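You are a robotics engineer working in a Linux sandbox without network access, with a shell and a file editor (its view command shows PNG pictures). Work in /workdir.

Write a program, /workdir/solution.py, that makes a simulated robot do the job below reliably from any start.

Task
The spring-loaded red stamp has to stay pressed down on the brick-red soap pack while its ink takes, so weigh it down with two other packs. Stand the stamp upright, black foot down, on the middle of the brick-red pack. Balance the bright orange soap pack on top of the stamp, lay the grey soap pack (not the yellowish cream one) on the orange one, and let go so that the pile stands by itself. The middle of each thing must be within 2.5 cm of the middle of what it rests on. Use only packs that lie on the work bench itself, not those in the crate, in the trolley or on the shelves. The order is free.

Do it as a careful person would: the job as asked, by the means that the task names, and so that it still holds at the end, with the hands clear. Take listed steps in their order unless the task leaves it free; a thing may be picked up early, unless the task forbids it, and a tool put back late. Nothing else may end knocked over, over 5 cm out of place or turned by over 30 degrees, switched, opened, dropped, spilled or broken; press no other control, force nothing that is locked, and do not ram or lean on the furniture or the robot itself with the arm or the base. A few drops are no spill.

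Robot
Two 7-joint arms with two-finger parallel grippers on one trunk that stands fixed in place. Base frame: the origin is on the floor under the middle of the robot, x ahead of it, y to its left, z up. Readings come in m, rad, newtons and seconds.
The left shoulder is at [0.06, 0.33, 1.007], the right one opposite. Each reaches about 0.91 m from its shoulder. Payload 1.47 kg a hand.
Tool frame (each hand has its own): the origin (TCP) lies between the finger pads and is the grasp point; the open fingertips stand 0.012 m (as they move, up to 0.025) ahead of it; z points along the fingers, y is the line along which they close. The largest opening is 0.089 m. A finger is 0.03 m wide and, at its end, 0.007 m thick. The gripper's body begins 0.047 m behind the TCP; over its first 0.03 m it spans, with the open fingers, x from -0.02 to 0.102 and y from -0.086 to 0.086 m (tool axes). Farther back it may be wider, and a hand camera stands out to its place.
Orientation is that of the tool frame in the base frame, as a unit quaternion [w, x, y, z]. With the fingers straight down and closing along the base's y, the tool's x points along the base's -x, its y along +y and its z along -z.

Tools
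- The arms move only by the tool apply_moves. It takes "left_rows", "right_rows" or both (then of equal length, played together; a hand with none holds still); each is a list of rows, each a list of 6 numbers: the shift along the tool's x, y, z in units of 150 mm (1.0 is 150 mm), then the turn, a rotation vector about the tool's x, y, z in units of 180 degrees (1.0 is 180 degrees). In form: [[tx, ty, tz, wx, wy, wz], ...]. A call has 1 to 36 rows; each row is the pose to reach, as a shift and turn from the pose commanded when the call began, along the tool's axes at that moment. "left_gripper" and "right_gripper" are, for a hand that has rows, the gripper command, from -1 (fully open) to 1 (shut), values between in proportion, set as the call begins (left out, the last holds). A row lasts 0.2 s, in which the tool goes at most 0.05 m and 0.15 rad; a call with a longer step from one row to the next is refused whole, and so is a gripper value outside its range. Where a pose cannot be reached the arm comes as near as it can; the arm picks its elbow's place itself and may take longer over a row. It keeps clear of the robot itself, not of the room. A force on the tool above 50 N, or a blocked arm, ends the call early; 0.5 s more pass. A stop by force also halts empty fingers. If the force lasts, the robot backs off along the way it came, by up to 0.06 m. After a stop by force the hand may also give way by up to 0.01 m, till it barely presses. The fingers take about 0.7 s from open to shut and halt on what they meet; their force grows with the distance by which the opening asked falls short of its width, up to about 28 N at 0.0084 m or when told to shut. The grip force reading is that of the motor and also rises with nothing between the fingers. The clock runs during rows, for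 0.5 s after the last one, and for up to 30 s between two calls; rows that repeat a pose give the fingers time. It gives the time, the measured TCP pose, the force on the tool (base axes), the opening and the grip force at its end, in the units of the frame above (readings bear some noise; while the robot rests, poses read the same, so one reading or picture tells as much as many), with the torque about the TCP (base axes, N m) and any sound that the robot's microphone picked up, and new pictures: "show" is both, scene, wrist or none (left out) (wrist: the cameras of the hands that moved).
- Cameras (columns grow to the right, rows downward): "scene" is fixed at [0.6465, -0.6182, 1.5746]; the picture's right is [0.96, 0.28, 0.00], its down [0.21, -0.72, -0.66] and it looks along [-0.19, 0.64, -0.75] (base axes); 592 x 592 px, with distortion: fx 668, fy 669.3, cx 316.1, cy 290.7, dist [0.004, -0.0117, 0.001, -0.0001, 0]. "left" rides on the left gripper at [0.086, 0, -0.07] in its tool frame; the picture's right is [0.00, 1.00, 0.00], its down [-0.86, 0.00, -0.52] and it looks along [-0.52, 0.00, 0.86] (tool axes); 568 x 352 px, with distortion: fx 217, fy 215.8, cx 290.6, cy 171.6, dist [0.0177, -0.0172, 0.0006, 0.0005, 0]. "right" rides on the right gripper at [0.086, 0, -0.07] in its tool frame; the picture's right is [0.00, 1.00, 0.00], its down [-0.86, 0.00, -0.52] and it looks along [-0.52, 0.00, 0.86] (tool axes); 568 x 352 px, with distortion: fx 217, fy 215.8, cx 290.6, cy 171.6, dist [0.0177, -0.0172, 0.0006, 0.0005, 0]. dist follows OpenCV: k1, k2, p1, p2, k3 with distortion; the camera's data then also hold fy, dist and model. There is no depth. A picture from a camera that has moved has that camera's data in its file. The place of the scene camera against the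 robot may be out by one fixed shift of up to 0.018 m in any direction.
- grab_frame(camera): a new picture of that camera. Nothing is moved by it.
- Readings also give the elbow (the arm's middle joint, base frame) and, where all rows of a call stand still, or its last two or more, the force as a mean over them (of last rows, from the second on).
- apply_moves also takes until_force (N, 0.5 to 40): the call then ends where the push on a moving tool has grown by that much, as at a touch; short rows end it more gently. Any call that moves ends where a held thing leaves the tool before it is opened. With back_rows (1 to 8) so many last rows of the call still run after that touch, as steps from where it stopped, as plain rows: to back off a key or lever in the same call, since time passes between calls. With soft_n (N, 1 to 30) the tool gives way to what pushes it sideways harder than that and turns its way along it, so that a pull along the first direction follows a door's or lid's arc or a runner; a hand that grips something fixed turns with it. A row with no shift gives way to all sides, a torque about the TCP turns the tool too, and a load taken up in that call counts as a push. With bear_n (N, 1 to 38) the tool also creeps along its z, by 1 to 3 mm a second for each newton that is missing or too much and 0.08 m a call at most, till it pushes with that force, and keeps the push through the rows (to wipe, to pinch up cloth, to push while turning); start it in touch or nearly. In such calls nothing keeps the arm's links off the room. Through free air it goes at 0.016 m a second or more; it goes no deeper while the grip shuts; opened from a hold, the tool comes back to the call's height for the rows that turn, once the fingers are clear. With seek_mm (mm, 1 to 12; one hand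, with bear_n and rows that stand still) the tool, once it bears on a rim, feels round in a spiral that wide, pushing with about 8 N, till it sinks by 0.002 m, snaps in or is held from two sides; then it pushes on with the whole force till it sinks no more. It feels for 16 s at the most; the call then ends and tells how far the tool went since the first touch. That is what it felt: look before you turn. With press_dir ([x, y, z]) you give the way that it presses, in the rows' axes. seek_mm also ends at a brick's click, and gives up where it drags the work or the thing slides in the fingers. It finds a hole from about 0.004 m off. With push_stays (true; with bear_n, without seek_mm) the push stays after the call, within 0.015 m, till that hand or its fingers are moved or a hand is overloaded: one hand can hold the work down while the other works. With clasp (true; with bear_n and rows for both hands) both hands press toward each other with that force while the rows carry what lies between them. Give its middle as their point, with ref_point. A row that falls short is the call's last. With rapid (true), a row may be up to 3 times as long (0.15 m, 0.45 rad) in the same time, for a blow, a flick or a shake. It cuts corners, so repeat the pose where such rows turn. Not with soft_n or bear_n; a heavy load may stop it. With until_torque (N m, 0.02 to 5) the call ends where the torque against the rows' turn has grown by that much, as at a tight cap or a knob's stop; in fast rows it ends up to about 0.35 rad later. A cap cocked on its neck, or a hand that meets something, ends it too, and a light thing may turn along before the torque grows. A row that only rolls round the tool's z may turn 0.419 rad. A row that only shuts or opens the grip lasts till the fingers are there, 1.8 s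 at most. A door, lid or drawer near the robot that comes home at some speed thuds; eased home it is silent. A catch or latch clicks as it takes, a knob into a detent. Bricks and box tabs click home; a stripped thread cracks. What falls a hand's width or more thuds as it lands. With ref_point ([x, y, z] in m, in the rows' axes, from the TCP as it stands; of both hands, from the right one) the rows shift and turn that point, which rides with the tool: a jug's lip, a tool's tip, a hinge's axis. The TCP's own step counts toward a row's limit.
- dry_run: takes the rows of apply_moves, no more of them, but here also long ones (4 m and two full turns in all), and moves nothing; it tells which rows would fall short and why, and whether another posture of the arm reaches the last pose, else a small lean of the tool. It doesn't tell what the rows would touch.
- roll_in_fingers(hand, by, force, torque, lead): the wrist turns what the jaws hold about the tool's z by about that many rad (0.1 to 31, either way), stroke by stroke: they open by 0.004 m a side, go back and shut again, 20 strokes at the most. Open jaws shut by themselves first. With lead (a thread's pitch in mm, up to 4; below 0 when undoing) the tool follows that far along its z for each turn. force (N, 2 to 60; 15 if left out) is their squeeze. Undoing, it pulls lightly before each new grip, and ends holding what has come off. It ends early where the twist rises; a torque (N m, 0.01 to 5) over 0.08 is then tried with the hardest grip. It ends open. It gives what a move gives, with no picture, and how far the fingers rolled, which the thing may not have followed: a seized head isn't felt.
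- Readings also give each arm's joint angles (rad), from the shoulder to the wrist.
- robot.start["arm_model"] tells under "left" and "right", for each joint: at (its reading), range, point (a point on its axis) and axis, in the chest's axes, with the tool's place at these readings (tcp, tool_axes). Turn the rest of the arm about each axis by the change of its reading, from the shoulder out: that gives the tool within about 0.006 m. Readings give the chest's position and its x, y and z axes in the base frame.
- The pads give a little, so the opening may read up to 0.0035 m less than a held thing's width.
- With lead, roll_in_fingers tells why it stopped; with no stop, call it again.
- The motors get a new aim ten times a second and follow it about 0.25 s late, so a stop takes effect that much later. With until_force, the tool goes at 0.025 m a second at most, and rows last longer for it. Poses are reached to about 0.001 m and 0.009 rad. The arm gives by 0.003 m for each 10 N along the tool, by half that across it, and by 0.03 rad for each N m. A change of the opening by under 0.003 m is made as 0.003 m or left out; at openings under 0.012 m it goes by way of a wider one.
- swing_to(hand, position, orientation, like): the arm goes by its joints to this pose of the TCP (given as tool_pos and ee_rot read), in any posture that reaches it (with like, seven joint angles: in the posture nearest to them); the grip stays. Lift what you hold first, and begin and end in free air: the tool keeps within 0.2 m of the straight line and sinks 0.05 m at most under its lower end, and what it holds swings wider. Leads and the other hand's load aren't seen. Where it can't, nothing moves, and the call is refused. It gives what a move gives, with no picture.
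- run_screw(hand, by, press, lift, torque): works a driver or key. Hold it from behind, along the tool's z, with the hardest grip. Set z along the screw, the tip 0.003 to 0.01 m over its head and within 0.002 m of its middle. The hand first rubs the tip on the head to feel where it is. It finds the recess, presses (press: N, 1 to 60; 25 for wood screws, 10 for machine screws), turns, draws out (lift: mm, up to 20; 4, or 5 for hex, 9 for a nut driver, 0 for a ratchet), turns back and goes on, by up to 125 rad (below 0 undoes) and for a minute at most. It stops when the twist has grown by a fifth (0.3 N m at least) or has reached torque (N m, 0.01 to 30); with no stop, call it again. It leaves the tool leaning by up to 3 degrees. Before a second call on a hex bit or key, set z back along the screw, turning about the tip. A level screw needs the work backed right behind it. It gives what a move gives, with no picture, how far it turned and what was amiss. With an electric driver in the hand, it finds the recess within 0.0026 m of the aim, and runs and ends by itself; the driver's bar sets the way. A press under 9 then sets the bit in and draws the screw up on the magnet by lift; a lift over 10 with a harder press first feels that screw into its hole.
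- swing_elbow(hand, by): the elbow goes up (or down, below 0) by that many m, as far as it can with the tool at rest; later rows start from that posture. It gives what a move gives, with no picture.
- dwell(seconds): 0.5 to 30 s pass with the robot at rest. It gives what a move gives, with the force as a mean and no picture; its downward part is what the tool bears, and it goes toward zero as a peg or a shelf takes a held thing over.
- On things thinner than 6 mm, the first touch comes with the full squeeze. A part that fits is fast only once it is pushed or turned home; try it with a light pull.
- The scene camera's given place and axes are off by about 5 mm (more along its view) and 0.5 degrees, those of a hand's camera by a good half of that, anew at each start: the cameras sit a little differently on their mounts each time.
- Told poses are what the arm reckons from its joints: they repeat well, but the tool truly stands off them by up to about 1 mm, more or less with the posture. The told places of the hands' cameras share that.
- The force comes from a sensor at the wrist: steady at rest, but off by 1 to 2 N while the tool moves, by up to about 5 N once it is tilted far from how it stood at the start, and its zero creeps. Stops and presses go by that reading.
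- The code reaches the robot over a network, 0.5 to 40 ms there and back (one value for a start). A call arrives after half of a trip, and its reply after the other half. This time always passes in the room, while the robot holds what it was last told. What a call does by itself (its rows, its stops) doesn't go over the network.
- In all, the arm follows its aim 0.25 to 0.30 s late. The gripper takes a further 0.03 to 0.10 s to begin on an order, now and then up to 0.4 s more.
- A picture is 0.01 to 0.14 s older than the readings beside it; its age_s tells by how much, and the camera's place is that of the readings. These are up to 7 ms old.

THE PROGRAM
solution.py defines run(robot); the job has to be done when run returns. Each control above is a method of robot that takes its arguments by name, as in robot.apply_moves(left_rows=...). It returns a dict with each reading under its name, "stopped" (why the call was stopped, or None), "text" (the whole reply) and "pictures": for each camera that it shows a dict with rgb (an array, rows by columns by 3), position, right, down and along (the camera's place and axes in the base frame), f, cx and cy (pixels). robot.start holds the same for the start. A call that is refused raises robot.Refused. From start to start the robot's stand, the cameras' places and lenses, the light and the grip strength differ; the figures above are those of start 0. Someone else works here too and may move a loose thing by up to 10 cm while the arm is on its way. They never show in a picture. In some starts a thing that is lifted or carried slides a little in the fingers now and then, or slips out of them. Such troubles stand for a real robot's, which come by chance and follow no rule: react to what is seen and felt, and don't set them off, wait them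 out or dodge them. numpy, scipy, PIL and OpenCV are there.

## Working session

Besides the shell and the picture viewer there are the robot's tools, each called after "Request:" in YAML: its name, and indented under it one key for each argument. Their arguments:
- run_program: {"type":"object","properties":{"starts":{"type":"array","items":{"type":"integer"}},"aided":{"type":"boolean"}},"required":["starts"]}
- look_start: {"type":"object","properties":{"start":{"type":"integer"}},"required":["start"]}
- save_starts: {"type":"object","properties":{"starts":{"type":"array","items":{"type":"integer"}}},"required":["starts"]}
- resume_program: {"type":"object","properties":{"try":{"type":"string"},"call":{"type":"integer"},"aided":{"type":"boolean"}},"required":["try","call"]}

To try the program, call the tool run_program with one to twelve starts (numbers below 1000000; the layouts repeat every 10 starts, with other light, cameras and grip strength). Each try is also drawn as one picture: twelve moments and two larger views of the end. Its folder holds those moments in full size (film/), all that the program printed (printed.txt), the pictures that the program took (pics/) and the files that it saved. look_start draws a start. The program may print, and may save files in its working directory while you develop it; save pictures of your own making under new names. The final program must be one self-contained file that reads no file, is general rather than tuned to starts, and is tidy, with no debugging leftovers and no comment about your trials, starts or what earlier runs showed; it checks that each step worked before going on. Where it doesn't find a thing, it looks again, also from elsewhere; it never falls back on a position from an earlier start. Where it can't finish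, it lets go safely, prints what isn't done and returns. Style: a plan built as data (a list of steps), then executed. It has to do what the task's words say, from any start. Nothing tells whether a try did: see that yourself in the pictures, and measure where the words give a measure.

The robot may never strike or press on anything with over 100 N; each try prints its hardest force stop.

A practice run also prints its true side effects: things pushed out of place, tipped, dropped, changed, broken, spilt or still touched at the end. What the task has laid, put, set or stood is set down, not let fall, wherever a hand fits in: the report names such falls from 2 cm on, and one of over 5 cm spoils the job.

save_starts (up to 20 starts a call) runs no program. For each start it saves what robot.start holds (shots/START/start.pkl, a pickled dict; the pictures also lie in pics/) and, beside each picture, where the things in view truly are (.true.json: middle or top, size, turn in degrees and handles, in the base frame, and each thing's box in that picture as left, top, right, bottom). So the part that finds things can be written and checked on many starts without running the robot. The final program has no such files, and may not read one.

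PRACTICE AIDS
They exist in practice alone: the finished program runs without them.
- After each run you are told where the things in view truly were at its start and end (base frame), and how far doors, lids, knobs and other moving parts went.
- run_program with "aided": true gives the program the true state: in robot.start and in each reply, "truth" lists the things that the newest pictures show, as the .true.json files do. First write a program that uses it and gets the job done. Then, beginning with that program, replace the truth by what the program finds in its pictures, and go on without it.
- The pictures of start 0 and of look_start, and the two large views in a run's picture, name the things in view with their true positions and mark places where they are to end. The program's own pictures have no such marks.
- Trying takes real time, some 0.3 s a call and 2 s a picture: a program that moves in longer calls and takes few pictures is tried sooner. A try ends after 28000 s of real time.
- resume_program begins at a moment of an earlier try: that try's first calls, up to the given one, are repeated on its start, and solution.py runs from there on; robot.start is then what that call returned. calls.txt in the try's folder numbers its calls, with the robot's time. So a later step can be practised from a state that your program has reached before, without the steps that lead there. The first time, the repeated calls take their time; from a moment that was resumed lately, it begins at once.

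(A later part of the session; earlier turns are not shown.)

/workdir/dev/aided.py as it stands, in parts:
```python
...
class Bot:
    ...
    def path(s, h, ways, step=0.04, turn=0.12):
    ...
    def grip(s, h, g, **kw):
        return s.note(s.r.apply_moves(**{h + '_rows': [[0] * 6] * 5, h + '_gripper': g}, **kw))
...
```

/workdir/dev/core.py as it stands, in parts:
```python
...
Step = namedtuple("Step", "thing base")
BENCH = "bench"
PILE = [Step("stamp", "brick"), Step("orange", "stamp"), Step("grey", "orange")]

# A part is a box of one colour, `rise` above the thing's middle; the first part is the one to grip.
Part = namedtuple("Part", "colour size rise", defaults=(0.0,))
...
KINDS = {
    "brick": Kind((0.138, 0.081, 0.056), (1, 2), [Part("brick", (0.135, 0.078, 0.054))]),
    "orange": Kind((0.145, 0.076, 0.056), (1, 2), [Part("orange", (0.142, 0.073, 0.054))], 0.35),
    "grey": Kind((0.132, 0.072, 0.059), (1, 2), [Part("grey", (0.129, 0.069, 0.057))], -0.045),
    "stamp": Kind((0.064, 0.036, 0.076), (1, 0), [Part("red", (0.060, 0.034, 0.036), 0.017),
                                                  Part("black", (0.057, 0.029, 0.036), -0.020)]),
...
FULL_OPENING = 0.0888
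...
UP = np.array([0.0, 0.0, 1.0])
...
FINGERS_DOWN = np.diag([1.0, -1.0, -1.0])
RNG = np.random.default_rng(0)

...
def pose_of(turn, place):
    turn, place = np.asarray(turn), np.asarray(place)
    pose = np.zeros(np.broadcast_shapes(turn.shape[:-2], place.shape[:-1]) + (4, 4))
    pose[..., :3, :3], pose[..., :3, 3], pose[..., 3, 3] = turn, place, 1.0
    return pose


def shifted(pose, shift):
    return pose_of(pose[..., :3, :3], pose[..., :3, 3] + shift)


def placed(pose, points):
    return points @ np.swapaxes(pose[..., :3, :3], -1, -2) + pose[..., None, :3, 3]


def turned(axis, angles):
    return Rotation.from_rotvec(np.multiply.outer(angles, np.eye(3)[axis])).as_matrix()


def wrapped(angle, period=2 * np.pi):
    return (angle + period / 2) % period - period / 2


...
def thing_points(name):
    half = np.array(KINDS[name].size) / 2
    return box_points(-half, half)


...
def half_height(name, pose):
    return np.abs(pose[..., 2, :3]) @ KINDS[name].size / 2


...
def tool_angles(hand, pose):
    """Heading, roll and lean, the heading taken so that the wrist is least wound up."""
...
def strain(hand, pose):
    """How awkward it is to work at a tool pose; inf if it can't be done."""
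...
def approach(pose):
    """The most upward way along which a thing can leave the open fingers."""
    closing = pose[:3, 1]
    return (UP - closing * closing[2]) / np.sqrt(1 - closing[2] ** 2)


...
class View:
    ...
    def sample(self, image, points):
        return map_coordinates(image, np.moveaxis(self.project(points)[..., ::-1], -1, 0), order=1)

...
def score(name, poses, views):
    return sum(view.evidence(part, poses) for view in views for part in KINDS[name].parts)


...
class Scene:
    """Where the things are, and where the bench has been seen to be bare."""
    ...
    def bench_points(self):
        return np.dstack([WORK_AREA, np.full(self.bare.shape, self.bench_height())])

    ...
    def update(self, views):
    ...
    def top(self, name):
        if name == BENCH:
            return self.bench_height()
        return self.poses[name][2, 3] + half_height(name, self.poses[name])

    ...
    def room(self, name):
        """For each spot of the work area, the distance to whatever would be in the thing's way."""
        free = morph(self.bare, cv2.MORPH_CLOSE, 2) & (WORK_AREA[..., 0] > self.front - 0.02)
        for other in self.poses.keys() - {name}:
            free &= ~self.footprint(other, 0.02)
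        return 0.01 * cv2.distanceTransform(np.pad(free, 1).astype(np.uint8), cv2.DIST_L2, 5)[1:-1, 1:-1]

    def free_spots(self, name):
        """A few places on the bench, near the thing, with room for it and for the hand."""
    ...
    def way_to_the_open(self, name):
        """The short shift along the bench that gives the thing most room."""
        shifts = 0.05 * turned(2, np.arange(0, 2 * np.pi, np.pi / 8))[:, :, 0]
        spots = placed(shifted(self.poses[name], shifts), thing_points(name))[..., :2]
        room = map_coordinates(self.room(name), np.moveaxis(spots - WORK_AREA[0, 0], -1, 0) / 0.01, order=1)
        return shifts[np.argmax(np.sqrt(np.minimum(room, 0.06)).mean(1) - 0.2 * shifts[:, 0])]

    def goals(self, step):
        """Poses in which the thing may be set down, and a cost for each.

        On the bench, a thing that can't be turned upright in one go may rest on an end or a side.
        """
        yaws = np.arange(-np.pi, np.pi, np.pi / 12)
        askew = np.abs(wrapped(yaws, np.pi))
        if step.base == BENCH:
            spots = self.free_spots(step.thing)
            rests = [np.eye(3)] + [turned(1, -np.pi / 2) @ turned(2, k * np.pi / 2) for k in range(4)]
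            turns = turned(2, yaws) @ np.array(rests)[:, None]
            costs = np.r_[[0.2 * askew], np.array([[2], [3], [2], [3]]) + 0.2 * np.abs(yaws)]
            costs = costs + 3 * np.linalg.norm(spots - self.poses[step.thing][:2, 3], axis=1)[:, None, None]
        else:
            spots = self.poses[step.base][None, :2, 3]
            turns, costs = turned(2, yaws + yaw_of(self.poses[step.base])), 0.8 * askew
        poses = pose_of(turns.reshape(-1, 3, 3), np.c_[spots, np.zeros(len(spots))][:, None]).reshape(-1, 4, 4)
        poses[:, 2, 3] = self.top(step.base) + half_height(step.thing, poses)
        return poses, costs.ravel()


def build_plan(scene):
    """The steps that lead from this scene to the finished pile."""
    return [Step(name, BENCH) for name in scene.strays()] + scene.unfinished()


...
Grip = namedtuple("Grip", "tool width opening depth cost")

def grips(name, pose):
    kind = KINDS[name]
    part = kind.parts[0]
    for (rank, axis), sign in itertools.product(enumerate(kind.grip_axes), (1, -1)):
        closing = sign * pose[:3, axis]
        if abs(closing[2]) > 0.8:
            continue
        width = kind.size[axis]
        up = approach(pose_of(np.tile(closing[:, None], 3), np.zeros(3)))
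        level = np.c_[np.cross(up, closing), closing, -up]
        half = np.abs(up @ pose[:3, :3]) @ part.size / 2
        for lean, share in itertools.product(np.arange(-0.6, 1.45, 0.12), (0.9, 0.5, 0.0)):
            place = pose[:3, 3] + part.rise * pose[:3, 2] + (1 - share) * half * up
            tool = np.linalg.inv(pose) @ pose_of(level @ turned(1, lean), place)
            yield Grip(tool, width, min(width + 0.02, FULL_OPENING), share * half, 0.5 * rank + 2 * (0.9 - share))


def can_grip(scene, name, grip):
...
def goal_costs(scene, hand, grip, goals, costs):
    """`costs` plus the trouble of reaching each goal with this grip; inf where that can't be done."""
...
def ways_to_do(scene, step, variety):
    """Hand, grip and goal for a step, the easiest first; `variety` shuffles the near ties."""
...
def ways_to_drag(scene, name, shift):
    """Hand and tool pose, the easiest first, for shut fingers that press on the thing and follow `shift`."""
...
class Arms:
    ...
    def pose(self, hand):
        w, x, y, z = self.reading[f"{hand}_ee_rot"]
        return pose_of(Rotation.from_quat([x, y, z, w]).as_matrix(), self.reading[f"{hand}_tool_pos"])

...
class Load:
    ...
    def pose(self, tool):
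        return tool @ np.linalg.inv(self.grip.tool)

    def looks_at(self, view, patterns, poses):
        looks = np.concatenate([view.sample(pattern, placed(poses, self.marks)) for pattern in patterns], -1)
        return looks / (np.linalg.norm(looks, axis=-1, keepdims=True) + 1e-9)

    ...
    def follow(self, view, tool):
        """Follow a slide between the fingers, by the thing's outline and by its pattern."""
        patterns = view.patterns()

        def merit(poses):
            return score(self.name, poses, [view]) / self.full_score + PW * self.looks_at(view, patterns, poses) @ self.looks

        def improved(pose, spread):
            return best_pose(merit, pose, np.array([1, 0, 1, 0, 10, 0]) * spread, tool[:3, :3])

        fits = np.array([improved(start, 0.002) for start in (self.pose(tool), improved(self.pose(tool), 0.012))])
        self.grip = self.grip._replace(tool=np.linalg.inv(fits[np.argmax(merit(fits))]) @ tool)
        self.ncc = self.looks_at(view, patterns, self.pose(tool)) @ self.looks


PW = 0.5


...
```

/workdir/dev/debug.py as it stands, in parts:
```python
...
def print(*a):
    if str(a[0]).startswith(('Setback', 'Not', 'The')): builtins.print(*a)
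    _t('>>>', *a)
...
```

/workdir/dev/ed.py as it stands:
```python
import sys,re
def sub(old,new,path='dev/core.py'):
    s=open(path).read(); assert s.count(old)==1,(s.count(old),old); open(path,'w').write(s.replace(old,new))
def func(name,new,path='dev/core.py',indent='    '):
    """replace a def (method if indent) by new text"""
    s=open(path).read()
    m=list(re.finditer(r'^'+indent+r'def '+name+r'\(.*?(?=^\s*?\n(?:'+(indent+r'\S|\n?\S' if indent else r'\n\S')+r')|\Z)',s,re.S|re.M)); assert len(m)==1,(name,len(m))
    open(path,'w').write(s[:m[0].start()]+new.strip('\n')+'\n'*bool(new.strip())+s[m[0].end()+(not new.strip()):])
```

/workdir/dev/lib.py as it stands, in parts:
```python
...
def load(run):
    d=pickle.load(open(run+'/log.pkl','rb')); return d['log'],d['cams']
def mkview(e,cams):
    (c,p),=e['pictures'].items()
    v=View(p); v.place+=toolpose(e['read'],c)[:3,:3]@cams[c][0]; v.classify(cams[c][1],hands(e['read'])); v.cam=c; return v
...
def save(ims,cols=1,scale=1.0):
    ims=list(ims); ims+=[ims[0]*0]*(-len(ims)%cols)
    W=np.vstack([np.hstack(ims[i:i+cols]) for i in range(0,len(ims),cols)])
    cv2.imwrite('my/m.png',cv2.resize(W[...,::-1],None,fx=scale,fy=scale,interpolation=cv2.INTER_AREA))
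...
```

```bash
cd /workdir && python3 - <<'E'
import sys; sys.path.insert(0,'dev')
from ed import *
sub('''            return score(self.name, poses, [view]) / self.full_score + PW * self.looks_at(view, patterns, poses) @ self.looks
''','''            likeness = self.looks_at(view, patterns, poses) @ self.looks
            return score(self.name, poses, [view]) / self.full_score + 0.2 * likeness
''')
sub('''        self.ncc = self.looks_at(view, patterns, self.pose(tool)) @ self.looks


PW = 0.5
''','')
E
sed -i 's/L.ncc/0/g' dev/evalheld.py
cat > dev/simplan.py <<'E'
import sys; sys.path.insert(0,'dev')
from lib import *
import copy, collections
rng=np.random.default_rng(int(sys.argv[1])); N=int(sys.argv[2])
base=[]
for r in ('012_start0','012_start4','012_start2'):
    log,cams=load('runs/'+r); s=Scene(); s.update([mkview(e,cams) for e in log[:2]]); base.append(s)
    ex=[e for e in log if e['tag']=='survey'][2:6]
    for e in ex: v=mkview(e,cams); s.bare|=v.sample(v.bare.astype(float),s.bench_points())>.5
ims=[cv2.resize(np.dstack([(s.room('orange')*2000).clip(0,255)]*3).astype(np.uint8)[::-1,::-1],None,fx=4,fy=4,interpolation=0) for s in base]
for im,s in zip(ims,base):
    for p in s.free_spots('orange'): cv2.circle(im,(int((0.65-p[1])*400),int((0.9-p[0])*400)),4,(255,0,0),-1)
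save(ims,3)
REST={'flat':np.eye(3),'side':turned(0,np.pi/2),'end':turned(1,np.pi/2),'down':turned(0,np.pi)}
st=collections.defaultdict(list)
for k in range(N):
    s=copy.deepcopy(base[k%3]); n=['stamp','orange','grey'][rng.integers(3)]
    b=s.poses['brick']
    for step in PILE:
        if step.thing==n: break
        s.poses[step.thing]=shifted(b,(s.top(step.base)+KINDS[step.thing].size[2]/2-b[2,3])*UP)
    rest=rng.choice(['flat','side','side','end'] if n!='stamp' else ['flat','side','side','side','end','down'])
    while True:
        yaw=rng.uniform(-np.pi,np.pi) if n=='stamp' or rng.random()<.3 else rng.normal(0,.2)+np.pi*rng.integers(2)
        p=pose_of(turned(2,yaw)@REST[rest],b[:3,3]+[rng.uniform(-.06,.11),rng.uniform(-.2,.2),0]); p[2,3]=s.bench+half_height(n,p)
        pts=placed(p,thing_points(n))
        if all((np.abs((pts-q[:3,3])@q[:3,:3])>np.array(KINDS[m].size)/2+.002).any(1).all() for m,q in s.poses.items() if m!=n): break
    s.poses[n]=p; hist=[]; t=time.time()
    for m in range(6):
        plan=build_plan(s); step=plan[0]
        w=next(ways_to_do(s,step,0),None)
        if w is None:
            sh=s.way_to_the_open(step.thing); d=ways_to_drag(s,step.thing,sh)
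            if not d: hist.append('STUCK'); break
            s.poses[step.thing]=shifted(s.poses[step.thing],sh); hist.append('drag'); continue
        h,g,goal=w; a0=np.degrees(tool_angles(h,s.poses[n]@g.tool)); a1=np.degrees(tool_angles(h,goal@g.tool))
        hist.append(f"{h[0]}{'P' if step.base!=BENCH else ''}({a0[0]:.0f},{a0[2]:.0f}>{a1[0]:.0f},{a1[2]:.0f} lv{np.linalg.norm(((goal@g.tool)-goal)[:2,3])*1000:.0f} d{g.depth*1000:.0f} up{np.abs(goal[2,:3]).argmax()})")
        s.poses[step.thing]=goal
        if step.base!=BENCH: break
    else: hist.append('LOOP')
    st[n,rest].append(len(hist))
    if len(sys.argv)>3 or hist[-1] in('STUCK','LOOP') or len(hist)>{'flat':2,'side':4-(n=='stamp'),'end':2,'down':3}[rest]: print(n,rest,(p-b)[:2,3]*1000,'%.0f'%np.degrees(wrapped(yaw)),' '.join(hist),'%.1fs'%(time.time()-t))
for k,v in sorted(st.items()): print(k,collections.Counter(v))
E
time python3 dev/simplan.py 0 30 v
```

```text
grey side [-57.2 125.3] -165 r(15,-7>45,83 lv3 d31 up0) l(-45,83>0,-7 lv6 d58 up2) rP(-0,21>2,21 lv0 d26 up2) 0.4s
orange end [ 99.  126.3] -169 l(11,76>-165,-14 lv7 d64 up2) lP(15,21>-0,21 lv0 d24 up2) 0.2s
orange side [  64.  -129.7] -3 r(-3,-7>-30,83 lv4 d33 up0) r(60,83>0,-7 lv7 d64 up2) rP(0,21>2,21 lv0 d24 up2) 0.3s
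stamp down [-38.9  68.2] -170 drag drag l(10,76>0,-14 lv1 d0 up0) l(0,69>0,-21 lv3 d27 up2) lP(0,28>2,28 lv0 d16 up2) 1.1s
orange side [106.7  74.2] 1 l(1,14>-90,14 lv0 d33 up1) l(-90,-7>-15,83 lv4 d33 up0) l(75,21>0,21 lv0 d36 up0) l(0,83>-165,-7 lv7 d64 up2) lP(15,21>-0,21 lv0 d24 up2) 0.6s
grey end [-37.   88.6] 178 l(-92,83>-90,83 lv0 d58 up0) l(0,83>0,-7 lv6 d58 up2) rP(-0,21>2,21 lv0 d26 up2) 0.7s
grey side [  45.9 -166.4] -4 r(-4,-7>-30,83 lv3 d31 up0) r(60,83>0,-7 lv6 d58 up2) rP(0,21>2,21 lv0 d26 up2) 0.3s
stamp side [-19.3 150.6] 103 l(13,-14>-15,76 lv8 d9 up2) lP(-105,21>-0,21 lv0 d16 up2) 0.2s
grey flat [ 16.6 118.5] 5 drag rP(5,21>2,21 lv0 d26 up2) 0.1s
grey flat [ -26.3 -163.7] -34 rP(-34,21>2,21 lv0 d26 up2) 0.0s
orange side [-26.1 176.8] 62 l(62,-7>-15,83 lv4 d33 up0) l(75,21>0,21 lv0 d36 up0) l(0,83>-165,-7 lv7 d64 up2) lP(15,21>-0,21 lv0 d24 up2) 0.6s
stamp side [ 46.9 170.9] -142 l(128,-7>15,83 lv8 d9 up2) lP(-75,21>2,21 lv0 d16 up2) 0.1s
orange side [ 30.  114.3] -157 l(-157,-7>-15,83 lv4 d33 up0) r(75,41>15,41 lv0 d36 up0) l(15,76>-165,-14 lv7 d64 up2) rP(15,28>2,28 lv0 d24 up2) 0.4s
stamp side [ 60.9 172.8] 84 l(-6,-14>-15,76 lv8 d9 up2) lP(-105,21>-0,21 lv0 d16 up2) 0.1s
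stamp flat [ 97.7 187.2] 82 lP(-98,21>2,21 lv0 d16 up2) 0.1s
grey flat [-34.7 189.1] 175 rP(-5,21>2,21 lv0 d26 up2) 0.0s
grey side [-20.5 120.8] 165 r(-15,28>90,28 lv0 d17 up1) l(-90,-14>-90,76 lv3 d31 up0) l(0,83>0,-7 lv6 d58 up2) lP(0,21>-0,21 lv0 d26 up2) 0.8s
stamp down [-53.1  92.8] 155 l(-25,76>90,-14 lv1 d0 up0) r(90,55>180,-35 lv3 d27 up2) lP(0,21>2,21 lv0 d16 up2) 0.7s
stamp side [ 27.2 171.6] 93 l(3,14>-45,14 lv17 d9 up1) l(-45,14>-45,14 lv17 d9 up1) l(-45,14>-45,14 lv17 d9 up1) l(-45,14>-45,14 lv17 d9 up1) l(-45,14>-45,14 lv17 d9 up1) l(-45,14>-45,14 lv17 d9 up1) LOOP 0.5s
stamp flat [-18.9 155.2] -87 rP(93,21>-0,21 lv0 d16 up2) 0.1s
stamp side [ 10.2 127.2] -76 l(-166,-14>-15,76 lv8 d9 up2) lP(-105,21>2,21 lv0 d16 up2) 0.3s
grey side [ 41.  139.3] 16 l(16,14>-75,14 lv0 d31 up1) l(-75,14>-75,14 lv0 d31 up1) l(-75,14>-75,14 lv0 d31 up1) l(-75,14>-75,14 lv0 d31 up1) l(-75,14>-75,14 lv0 d31 up1) l(-75,14>-75,14 lv0 d31 up1) LOOP 0.8s
orange end [-52.7 129.1] 4 l(-176,21>0,21 lv0 d36 up0) l(0,83>-165,-7 lv7 d64 up2) lP(15,21>-0,21 lv0 d24 up2) 0.7s
grey side [ 100.4 -149.3] 73 r(-107,-14>90,76 lv3 d31 up0) r(0,83>0,-7 lv6 d58 up2) rP(0,21>2,21 lv0 d26 up2) 0.3s
orange flat [ -7.5 -92.1] 177 drag rP(-3,21>2,21 lv0 d24 up2) 0.1s
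orange end [109.1 -73.6] -179 r(1,21>0,21 lv0 d35 up0) r(0,83>0,-7 lv7 d64 up2) rP(0,21>-0,21 lv0 d24 up2) 0.5s
orange flat [ 53.5 183.4] 11 lP(11,21>2,21 lv0 d24 up2) 0.0s
orange end [  7.2 164.1] 7 l(7,76>-30,76 lv0 d64 up0) l(-30,76>-30,76 lv0 d64 up0) l(-30,76>-30,76 lv0 d64 up0) l(-30,76>-30,76 lv0 d64 up0) l(-30,76>-30,76 lv0 d64 up0) l(-30,76>-30,76 lv0 d64 up0) LOOP 1.0s
orange side [  29.  -164.4] -164 r(16,-7>90,83 lv4 d33 up0) r(0,83>0,-7 lv7 d64 up2) rP(0,21>-0,21 lv0 d24 up2) 0.4s
orange side [ 71.4 191.3] 179 l(-1,-7>15,83 lv4 d33 up0) l(-75,21>0,21 lv0 d36 up0) l(0,83>-165,-7 lv7 d64 up2) lP(15,21>2,21 lv0 d24 up2) 0.6s
('grey', np.str_('end')) Counter({3: 1})
('grey', np.str_('flat')) Counter({1: 2, 2: 1})
('grey', np.str_('side')) Counter({3: 3, 4: 1, 7: 1})
('orange', np.str_('end')) Counter({3: 2, 2: 1, 7: 1})
('orange', np.str_('flat')) Counter({2: 1, 1: 1})
('orange', np.str_('side')) Counter({4: 3, 3: 2, 5: 1})
('stamp', np.str_('down')) Counter({5: 1, 3: 1})
('stamp', np.str_('flat')) Counter({1: 2})
('stamp', np.str_('side')) Counter({2: 4, 7: 1})
real	0m19.517s
user	0m31.410s
sys	0m0.207s
```

View /workdir/my/m.png

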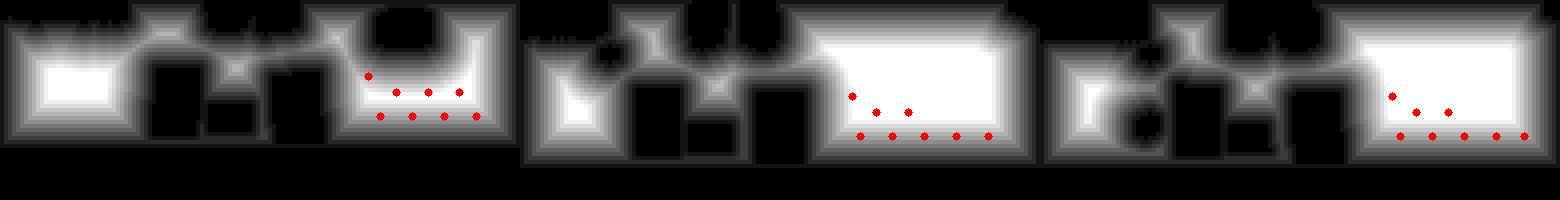

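```bash
cd /workdir && python3 - <<'E'
import sys; sys.path.insert(0,'dev')
from ed import *
sub('''            spots = self.free_spots(step.thing)
            rests = [np.eye(3)] + [turned(1, -np.pi / 2) @ turned(2, k * np.pi / 2) for k in range(4)]
            turns = turned(2, yaws) @ np.array(rests)[:, None]
            costs = np.r_[[0.2 * askew], np.array([[2], [3], [2], [3]]) + 0.2 * np.abs(yaws)]
            costs = costs + 3 * np.linalg.norm(spots - self.poses[step.thing][:2, 3], axis=1)[:, None, None]
''','''            now, spots = self.poses[step.thing], self.free_spots(step.thing)
            rests = np.r_[[np.eye(3)], turned(1, -np.pi / 2) @ turned(2, np.arange(4) * np.pi / 2)]
            turns = turned(2, yaws) @ rests[:, None]
            as_now = (np.abs(turns[..., 2, :] @ now[2, :3]) > 0.9) & (turns[..., 2] @ now[:3, 2] > 0.6)
            costs = np.r_[[0.2 * askew], np.array([[5], [10], [5], [10]]) + YW * np.abs(yaws) + 4 * as_now[1:]]
            costs = costs + 3 * np.linalg.norm(spots - now[:2, 3], axis=1)[:, None, None]
''')
sub('RNG = np','YW = 0.3\nRNG = np')
E
time python3 dev/simplan.py 1 150
```

```text
grey end [-25.4 -95.1] -35 r(55,28>-90,28 lv0 d32 up0) r(0,83>0,-7 lv6 d58 up2) rP(0,21>-0,21 lv0 d26 up2) 1.0s
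grey end [  23.  -114.9] 167 r(77,28>15,28 lv0 d32 up0) r(105,-21>0,69 lv32 d32 up2) rP(0,21>2,21 lv0 d26 up2) 0.8s
grey end [  8.3 -81.9] 3 r(93,83>-45,83 lv0 d58 up0) r(45,83>0,-7 lv6 d58 up2) rP(0,21>-0,21 lv0 d26 up2) 0.9s
stamp side [ 73.1 -99.5] -76 drag r(14,0>-45,0 lv17 d9 up1) r(135,-7>75,83 lv8 d9 up2) rP(-15,21>2,21 lv0 d16 up2) 0.4s
stamp down [  81.3 -128.9] 110 drag drag drag drag drag drag LOOP 1.3s
orange end [ 106.5 -121. ] 6 r(6,21>90,21 lv0 d36 up0) r(90,-28>0,62 lv35 d36 up2) rP(0,21>2,21 lv0 d24 up2) 0.3s
stamp end [-33.2 -89.5] 12 drag r(12,-14>0,76 lv15 d15 up2) rP(0,21>-0,21 lv0 d16 up2) 0.4s
orange end [   6.9 -145.1] -6 r(-6,21>150,21 lv0 d36 up0) r(-30,83>0,-7 lv7 d64 up2) rP(0,21>2,21 lv0 d24 up2) 0.6s
stamp down [-37.6  86.4] 27 drag drag l(27,76>0,-14 lv1 d0 up0) l(0,69>0,-21 lv3 d27 up2) lP(0,28>2,28 lv0 d16 up2) 1.2s
orange end [ 17.6 156.7] -44 l(136,14>0,14 lv0 d36 up0) l(0,83>-165,-7 lv7 d64 up2) lP(15,21>-0,21 lv0 d24 up2) 0.5s
stamp down [106.8  92.8] 47 drag drag drag drag drag drag LOOP 2.5s
stamp down [ 27.3 116.4] -145 drag drag drag drag drag drag LOOP 2.3s
stamp down [102.7 -55.2] -74 drag drag drag drag drag drag LOOP 1.3s
grey end [100.8 121.7] 55 l(-35,14>90,14 lv0 d32 up0) l(0,83>0,-7 lv6 d58 up2) lP(0,21>-0,21 lv0 d26 up2) 0.4s
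stamp down [ 74.9 -72.6] -65 drag drag drag drag drag drag LOOP 1.4s
stamp down [ 88.2 -91.3] 76 drag drag r(76,76>0,-14 lv1 d0 up0) r(0,69>30,-21 lv3 d27 up2) rP(30,21>2,21 lv0 d16 up2) 0.7s
stamp down [ 97.6 143.9] -58 drag drag drag drag drag drag LOOP 2.2s
stamp down [-43.3 -86. ] 36 drag drag drag drag drag drag LOOP 2.4s
orange end [ -5.8 100.8] -21 l(-21,21>-75,21 lv0 d36 up0) l(-75,21>45,21 lv0 d36 up0) l(45,21>-75,21 lv0 d35 up0) l(-75,21>45,21 lv0 d36 up0) l(45,21>-75,21 lv0 d35 up0) l(-75,21>45,21 lv0 d36 up0) LOOP 1.6s
stamp side [ 43.2 -99.1] -64 drag r(26,21>-30,21 lv17 d0 up1) r(150,-14>90,76 lv17 d0 up2) rP(0,21>-0,21 lv0 d16 up2) 0.5s
stamp side [   1.8 -110.6] 27 drag drag drag drag drag drag LOOP 1.7s
stamp side [  99.9 -106.6] 63 drag r(-27,14>60,14 lv17 d9 up1) r(60,14>-15,14 lv17 d9 up1) r(-15,14>60,14 lv17 d8 up1) r(60,14>-15,14 lv17 d9 up1) r(-15,14>60,14 lv17 d8 up1) LOOP 0.6s
orange end [  5.6 154.3] -12 l(-12,21>-75,21 lv0 d35 up0) l(-75,21>45,21 lv0 d36 up0) l(45,21>-75,21 lv0 d35 up0) l(-75,21>45,21 lv0 d36 up0) l(45,21>-75,21 lv0 d35 up0) l(-75,21>45,21 lv0 d36 up0) LOOP 1.3s
orange end [  21.9 -125.6] 2 r(2,21>120,21 lv0 d36 up0) r(-60,76>-0,-14 lv7 d64 up2) rP(0,21>2,21 lv0 d24 up2) 0.6s
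grey end [ 13.3 181.2] -1 l(-1,21>-120,21 lv0 d32 up0) l(-120,-28>0,62 lv32 d32 up2) rP(0,21>2,21 lv0 d26 up2) 0.6s
grey end [-20.2 161.6] 10 l(10,21>-120,21 lv0 d32 up0) l(-120,-28>0,62 lv32 d32 up2) rP(0,21>2,21 lv0 d26 up2) 0.6s
stamp down [  99.  -118.1] 1 drag drag drag drag drag drag LOOP 1.0s
orange end [ 88.9 159.1] -8 l(-8,21>-75,21 lv0 d35 up0) l(-75,21>45,21 lv0 d36 up0) l(45,21>-75,21 lv0 d35 up0) l(-75,21>45,21 lv0 d36 up0) l(45,21>-75,21 lv0 d35 up0) l(-75,21>45,21 lv0 d36 up0) LOOP 1.3s
grey end [  59.1 -177. ] 25 r(25,21>120,21 lv0 d32 up0) r(120,-28>0,62 lv32 d32 up2) rP(0,21>2,21 lv0 d26 up2) 0.6s
grey end [35.8 95.8] 52 l(52,-7>-165,-7 lv0 d32 up0) l(15,83>0,-7 lv6 d58 up2) lP(-0,21>2,21 lv0 d26 up2) 0.8s
orange end [  67.8 -119.1] -6 r(-6,21>120,21 lv0 d35 up0) r(-60,76>-0,-14 lv7 d64 up2) rP(0,21>2,21 lv0 d24 up2) 0.6s
grey end [  30.8 -191.9] -16 r(-16,21>135,21 lv0 d32 up0) r(-45,83>-0,-7 lv6 d58 up2) rP(0,21>2,21 lv0 d26 up2) 0.6s
orange end [ 28.6 114.9] 6 l(6,21>-60,21 lv0 d36 up0) l(-60,41>30,41 lv0 d36 up0) l(30,41>-75,41 lv0 d35 up0) l(-75,41>30,41 lv0 d36 up0) l(30,41>-75,41 lv0 d35 up0) l(-75,41>30,41 lv0 d36 up0) LOOP 1.2s
('grey', np.str_('end')) Counter({3: 9, 2: 6})
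('grey', np.str_('flat')) Counter({1: 13, 2: 3})
('grey', np.str_('side')) Counter({3: 10, 4: 6})
('orange', np.str_('end')) Counter({3: 5, 2: 4, 7: 4})
('orange', np.str_('flat')) Counter({1: 12, 2: 1})
('orange', np.str_('side')) Counter({3: 24, 4: 3})
('stamp', np.str_('down')) Counter({7: 8, 5: 2})
('stamp', np.str_('end')) Counter({2: 5, 3: 1})
('stamp', np.str_('flat')) Counter({1: 12})
('stamp', np.str_('side')) Counter({2: 15, 3: 3, 4: 2, 7: 2})
real	1m17.202s
user	2m21.830s
sys	0m0.268s
```

```bash
cd /workdir && python3 - <<'E'
import sys; sys.path.insert(0,'dev')
from ed import *
func('grips','''
def grips(name, pose):
    kind = KINDS[name]
    part = kind.parts[-1 if pose[2, 2] < -0.7 else 0]
    for (rank, axis), sign in itertools.product(enumerate(kind.grip_axes), (1, -1)):
        closing = sign * pose[:3, axis]
        if abs(closing[2]) > 0.8:
            continue
        width = part.size[axis] + 0.003
        up = approach(pose_of(np.tile(closing[:, None], 3), np.zeros(3)))
        level = np.c_[np.cross(up, closing), closing, -up]
        half = np.abs(up @ pose[:3, :3]) @ part.size / 2
        for lean, share in itertools.product(np.arange(-0.6, 1.45, 0.12), (0.9, 0.5, 0.0)):
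            place = pose[:3, 3] + part.rise * pose[:3, 2] + (1 - share) * half * up
            tool = np.linalg.inv(pose) @ pose_of(level @ turned(1, lean), place)
            yield Grip(tool, width, min(width + 0.02, FULL_OPENING), share * half, 0.5 * rank + 2 * (0.9 - share))
''',indent='')
sub("# A part is a box of one colour, `rise` above the thing's middle; the first part is the one to grip.","# A part is a box of one colour, `rise` above the thing's middle; the parts are listed from the top down.")
E
cat > dev/yaws.py <<'E'
import sys; sys.path.insert(0,'dev')
from lib import *
import copy
rests = turned(1, -np.pi / 2) @ turned(2, np.arange(4) * np.pi / 2)
for r in ('012_start0','012_start4'):
  log,cams=load('runs/'+r); s0=Scene(); s0.update([mkview(e,cams) for e in log[:2]]); b=s0.poses['brick']
  for n,k in(('orange',0),('orange',1),('stamp',0),('stamp',1)):
    for dy in(-.21,.21,.35):
      s=copy.deepcopy(s0); s.poses={'brick':b}; out=[]
      for yaw in np.arange(-180,180,30):
        p=pose_of(turned(2,np.radians(yaw))@rests[k],b[:3,3]+[0,dy,0]); p[2,3]=s.bench+half_height(n,p); s.poses[n]=p
        w=next(ways_to_do(s,Step(n,BENCH),0),None); h,g,goal=w
        ok=np.abs(goal[2,:3]).argmax()!=np.abs(p[2,:3]).argmax()
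        c=g.cost+strain(h,p@g.tool)+goal_costs(s,h,g,goal[None],0.)[0]+3*np.linalg.norm((goal-p)[:2,3])
        out.append('%4.1f'%c if ok else '  - ')
      print(r[4:],n,['end ','side'][k],'%5.2f'%dy,' '.join(out))
E
python3 dev/yaws.py
```

```text
start0 orange end  -0.21   -    -   4.0  2.2  2.1  1.9  1.9  1.9  2.0  2.0  4.0   - 
start0 orange end   0.21   -    -   1.9  1.7  1.6  1.6  1.6  1.6  1.9  2.0   -    - 
start0 orange end   0.35   -    -   3.8  1.7  1.6  1.6  1.5  1.6  1.6  1.7  4.0   - 
start0 orange side -0.21  1.9  1.9  1.8  1.8  1.8  1.9  1.9  1.8  1.7  1.7  1.7  1.8
start0 orange side  0.21  1.8  1.7  1.6  1.6  1.8  1.8  1.7  1.7  1.6  1.6  1.7  1.7
start0 orange side  0.35  1.8  1.7  1.6  1.6  1.7  1.7  1.8  1.7  1.6  1.6  1.7  1.7
start0 stamp end  -0.21  1.2  1.2  1.2  1.3  1.3  1.4  1.4  1.4  1.3  1.3  1.2  1.2
start0 stamp end   0.21  1.5  1.2  1.1  1.2  1.2  1.1  1.3  1.2  1.1  1.1  1.3  1.5
start0 stamp end   0.35  1.0  1.0  1.1  1.1  1.2  1.2  1.2  1.2  1.1  1.1  1.0  1.0
start0 stamp side -0.21  2.8  2.8  2.9  2.9  3.0  3.0  4.1  3.0  3.0  2.9  2.9  2.8
start0 stamp side  0.21  2.9  2.8  2.7  2.8  2.8  4.0  2.8  2.8  2.8  2.7  2.8  3.0
start0 stamp side  0.35  2.7  2.7  2.7  2.8  2.8  4.0  4.0  2.9  2.8  2.7  2.7  2.7
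start4 orange end  -0.21   -   4.0  3.8  1.8  1.8  1.6  1.6  1.6  1.6  1.7  1.7  3.8
start4 orange end   0.21   -   3.8  1.7  1.7  1.6  1.6  1.6  1.6  1.8  1.8  3.8  4.0
start4 orange end   0.35  4.1  4.0  2.2  1.9  1.8  1.8  1.7  1.8  1.8  1.9  2.1  4.0
start4 orange side -0.21  1.8  1.7  1.7  1.6  1.6  1.7  1.7  1.7  1.6  1.6  1.6  1.7
start4 orange side  0.21  1.8  1.7  1.6  1.6  1.6  1.7  1.7  1.7  1.6  1.6  1.7  1.7
start4 orange side  0.35  2.0  1.9  1.8  1.8  1.8  1.9  2.0  1.9  1.9  1.8  1.9  1.9
start4 stamp end  -0.21  1.0  1.0  1.0  1.1  1.2  1.0  1.0  1.0  1.1  1.1  1.1  1.0
start4 stamp end   0.21  1.0  1.0  1.1  1.1  1.1  1.0  1.0  1.0  1.2  1.1  1.0  1.0
start4 stamp end   0.35  1.2  1.2  1.3  1.3  1.3  1.2  1.2  1.2  1.3  1.3  1.3  1.2
start4 stamp side -0.21  2.6  2.6  2.7  2.7  2.8  2.8  4.0  4.0  2.8  2.8  2.7  2.7
start4 stamp side  0.21  2.6  2.7  2.7  2.8  2.8  4.0  4.0  2.8  2.8  2.7  2.7  2.6
start4 stamp side  0.35  2.8  2.9  2.9  3.0  3.0  3.1  4.2  3.1  3.0  3.0  2.9  2.9
```

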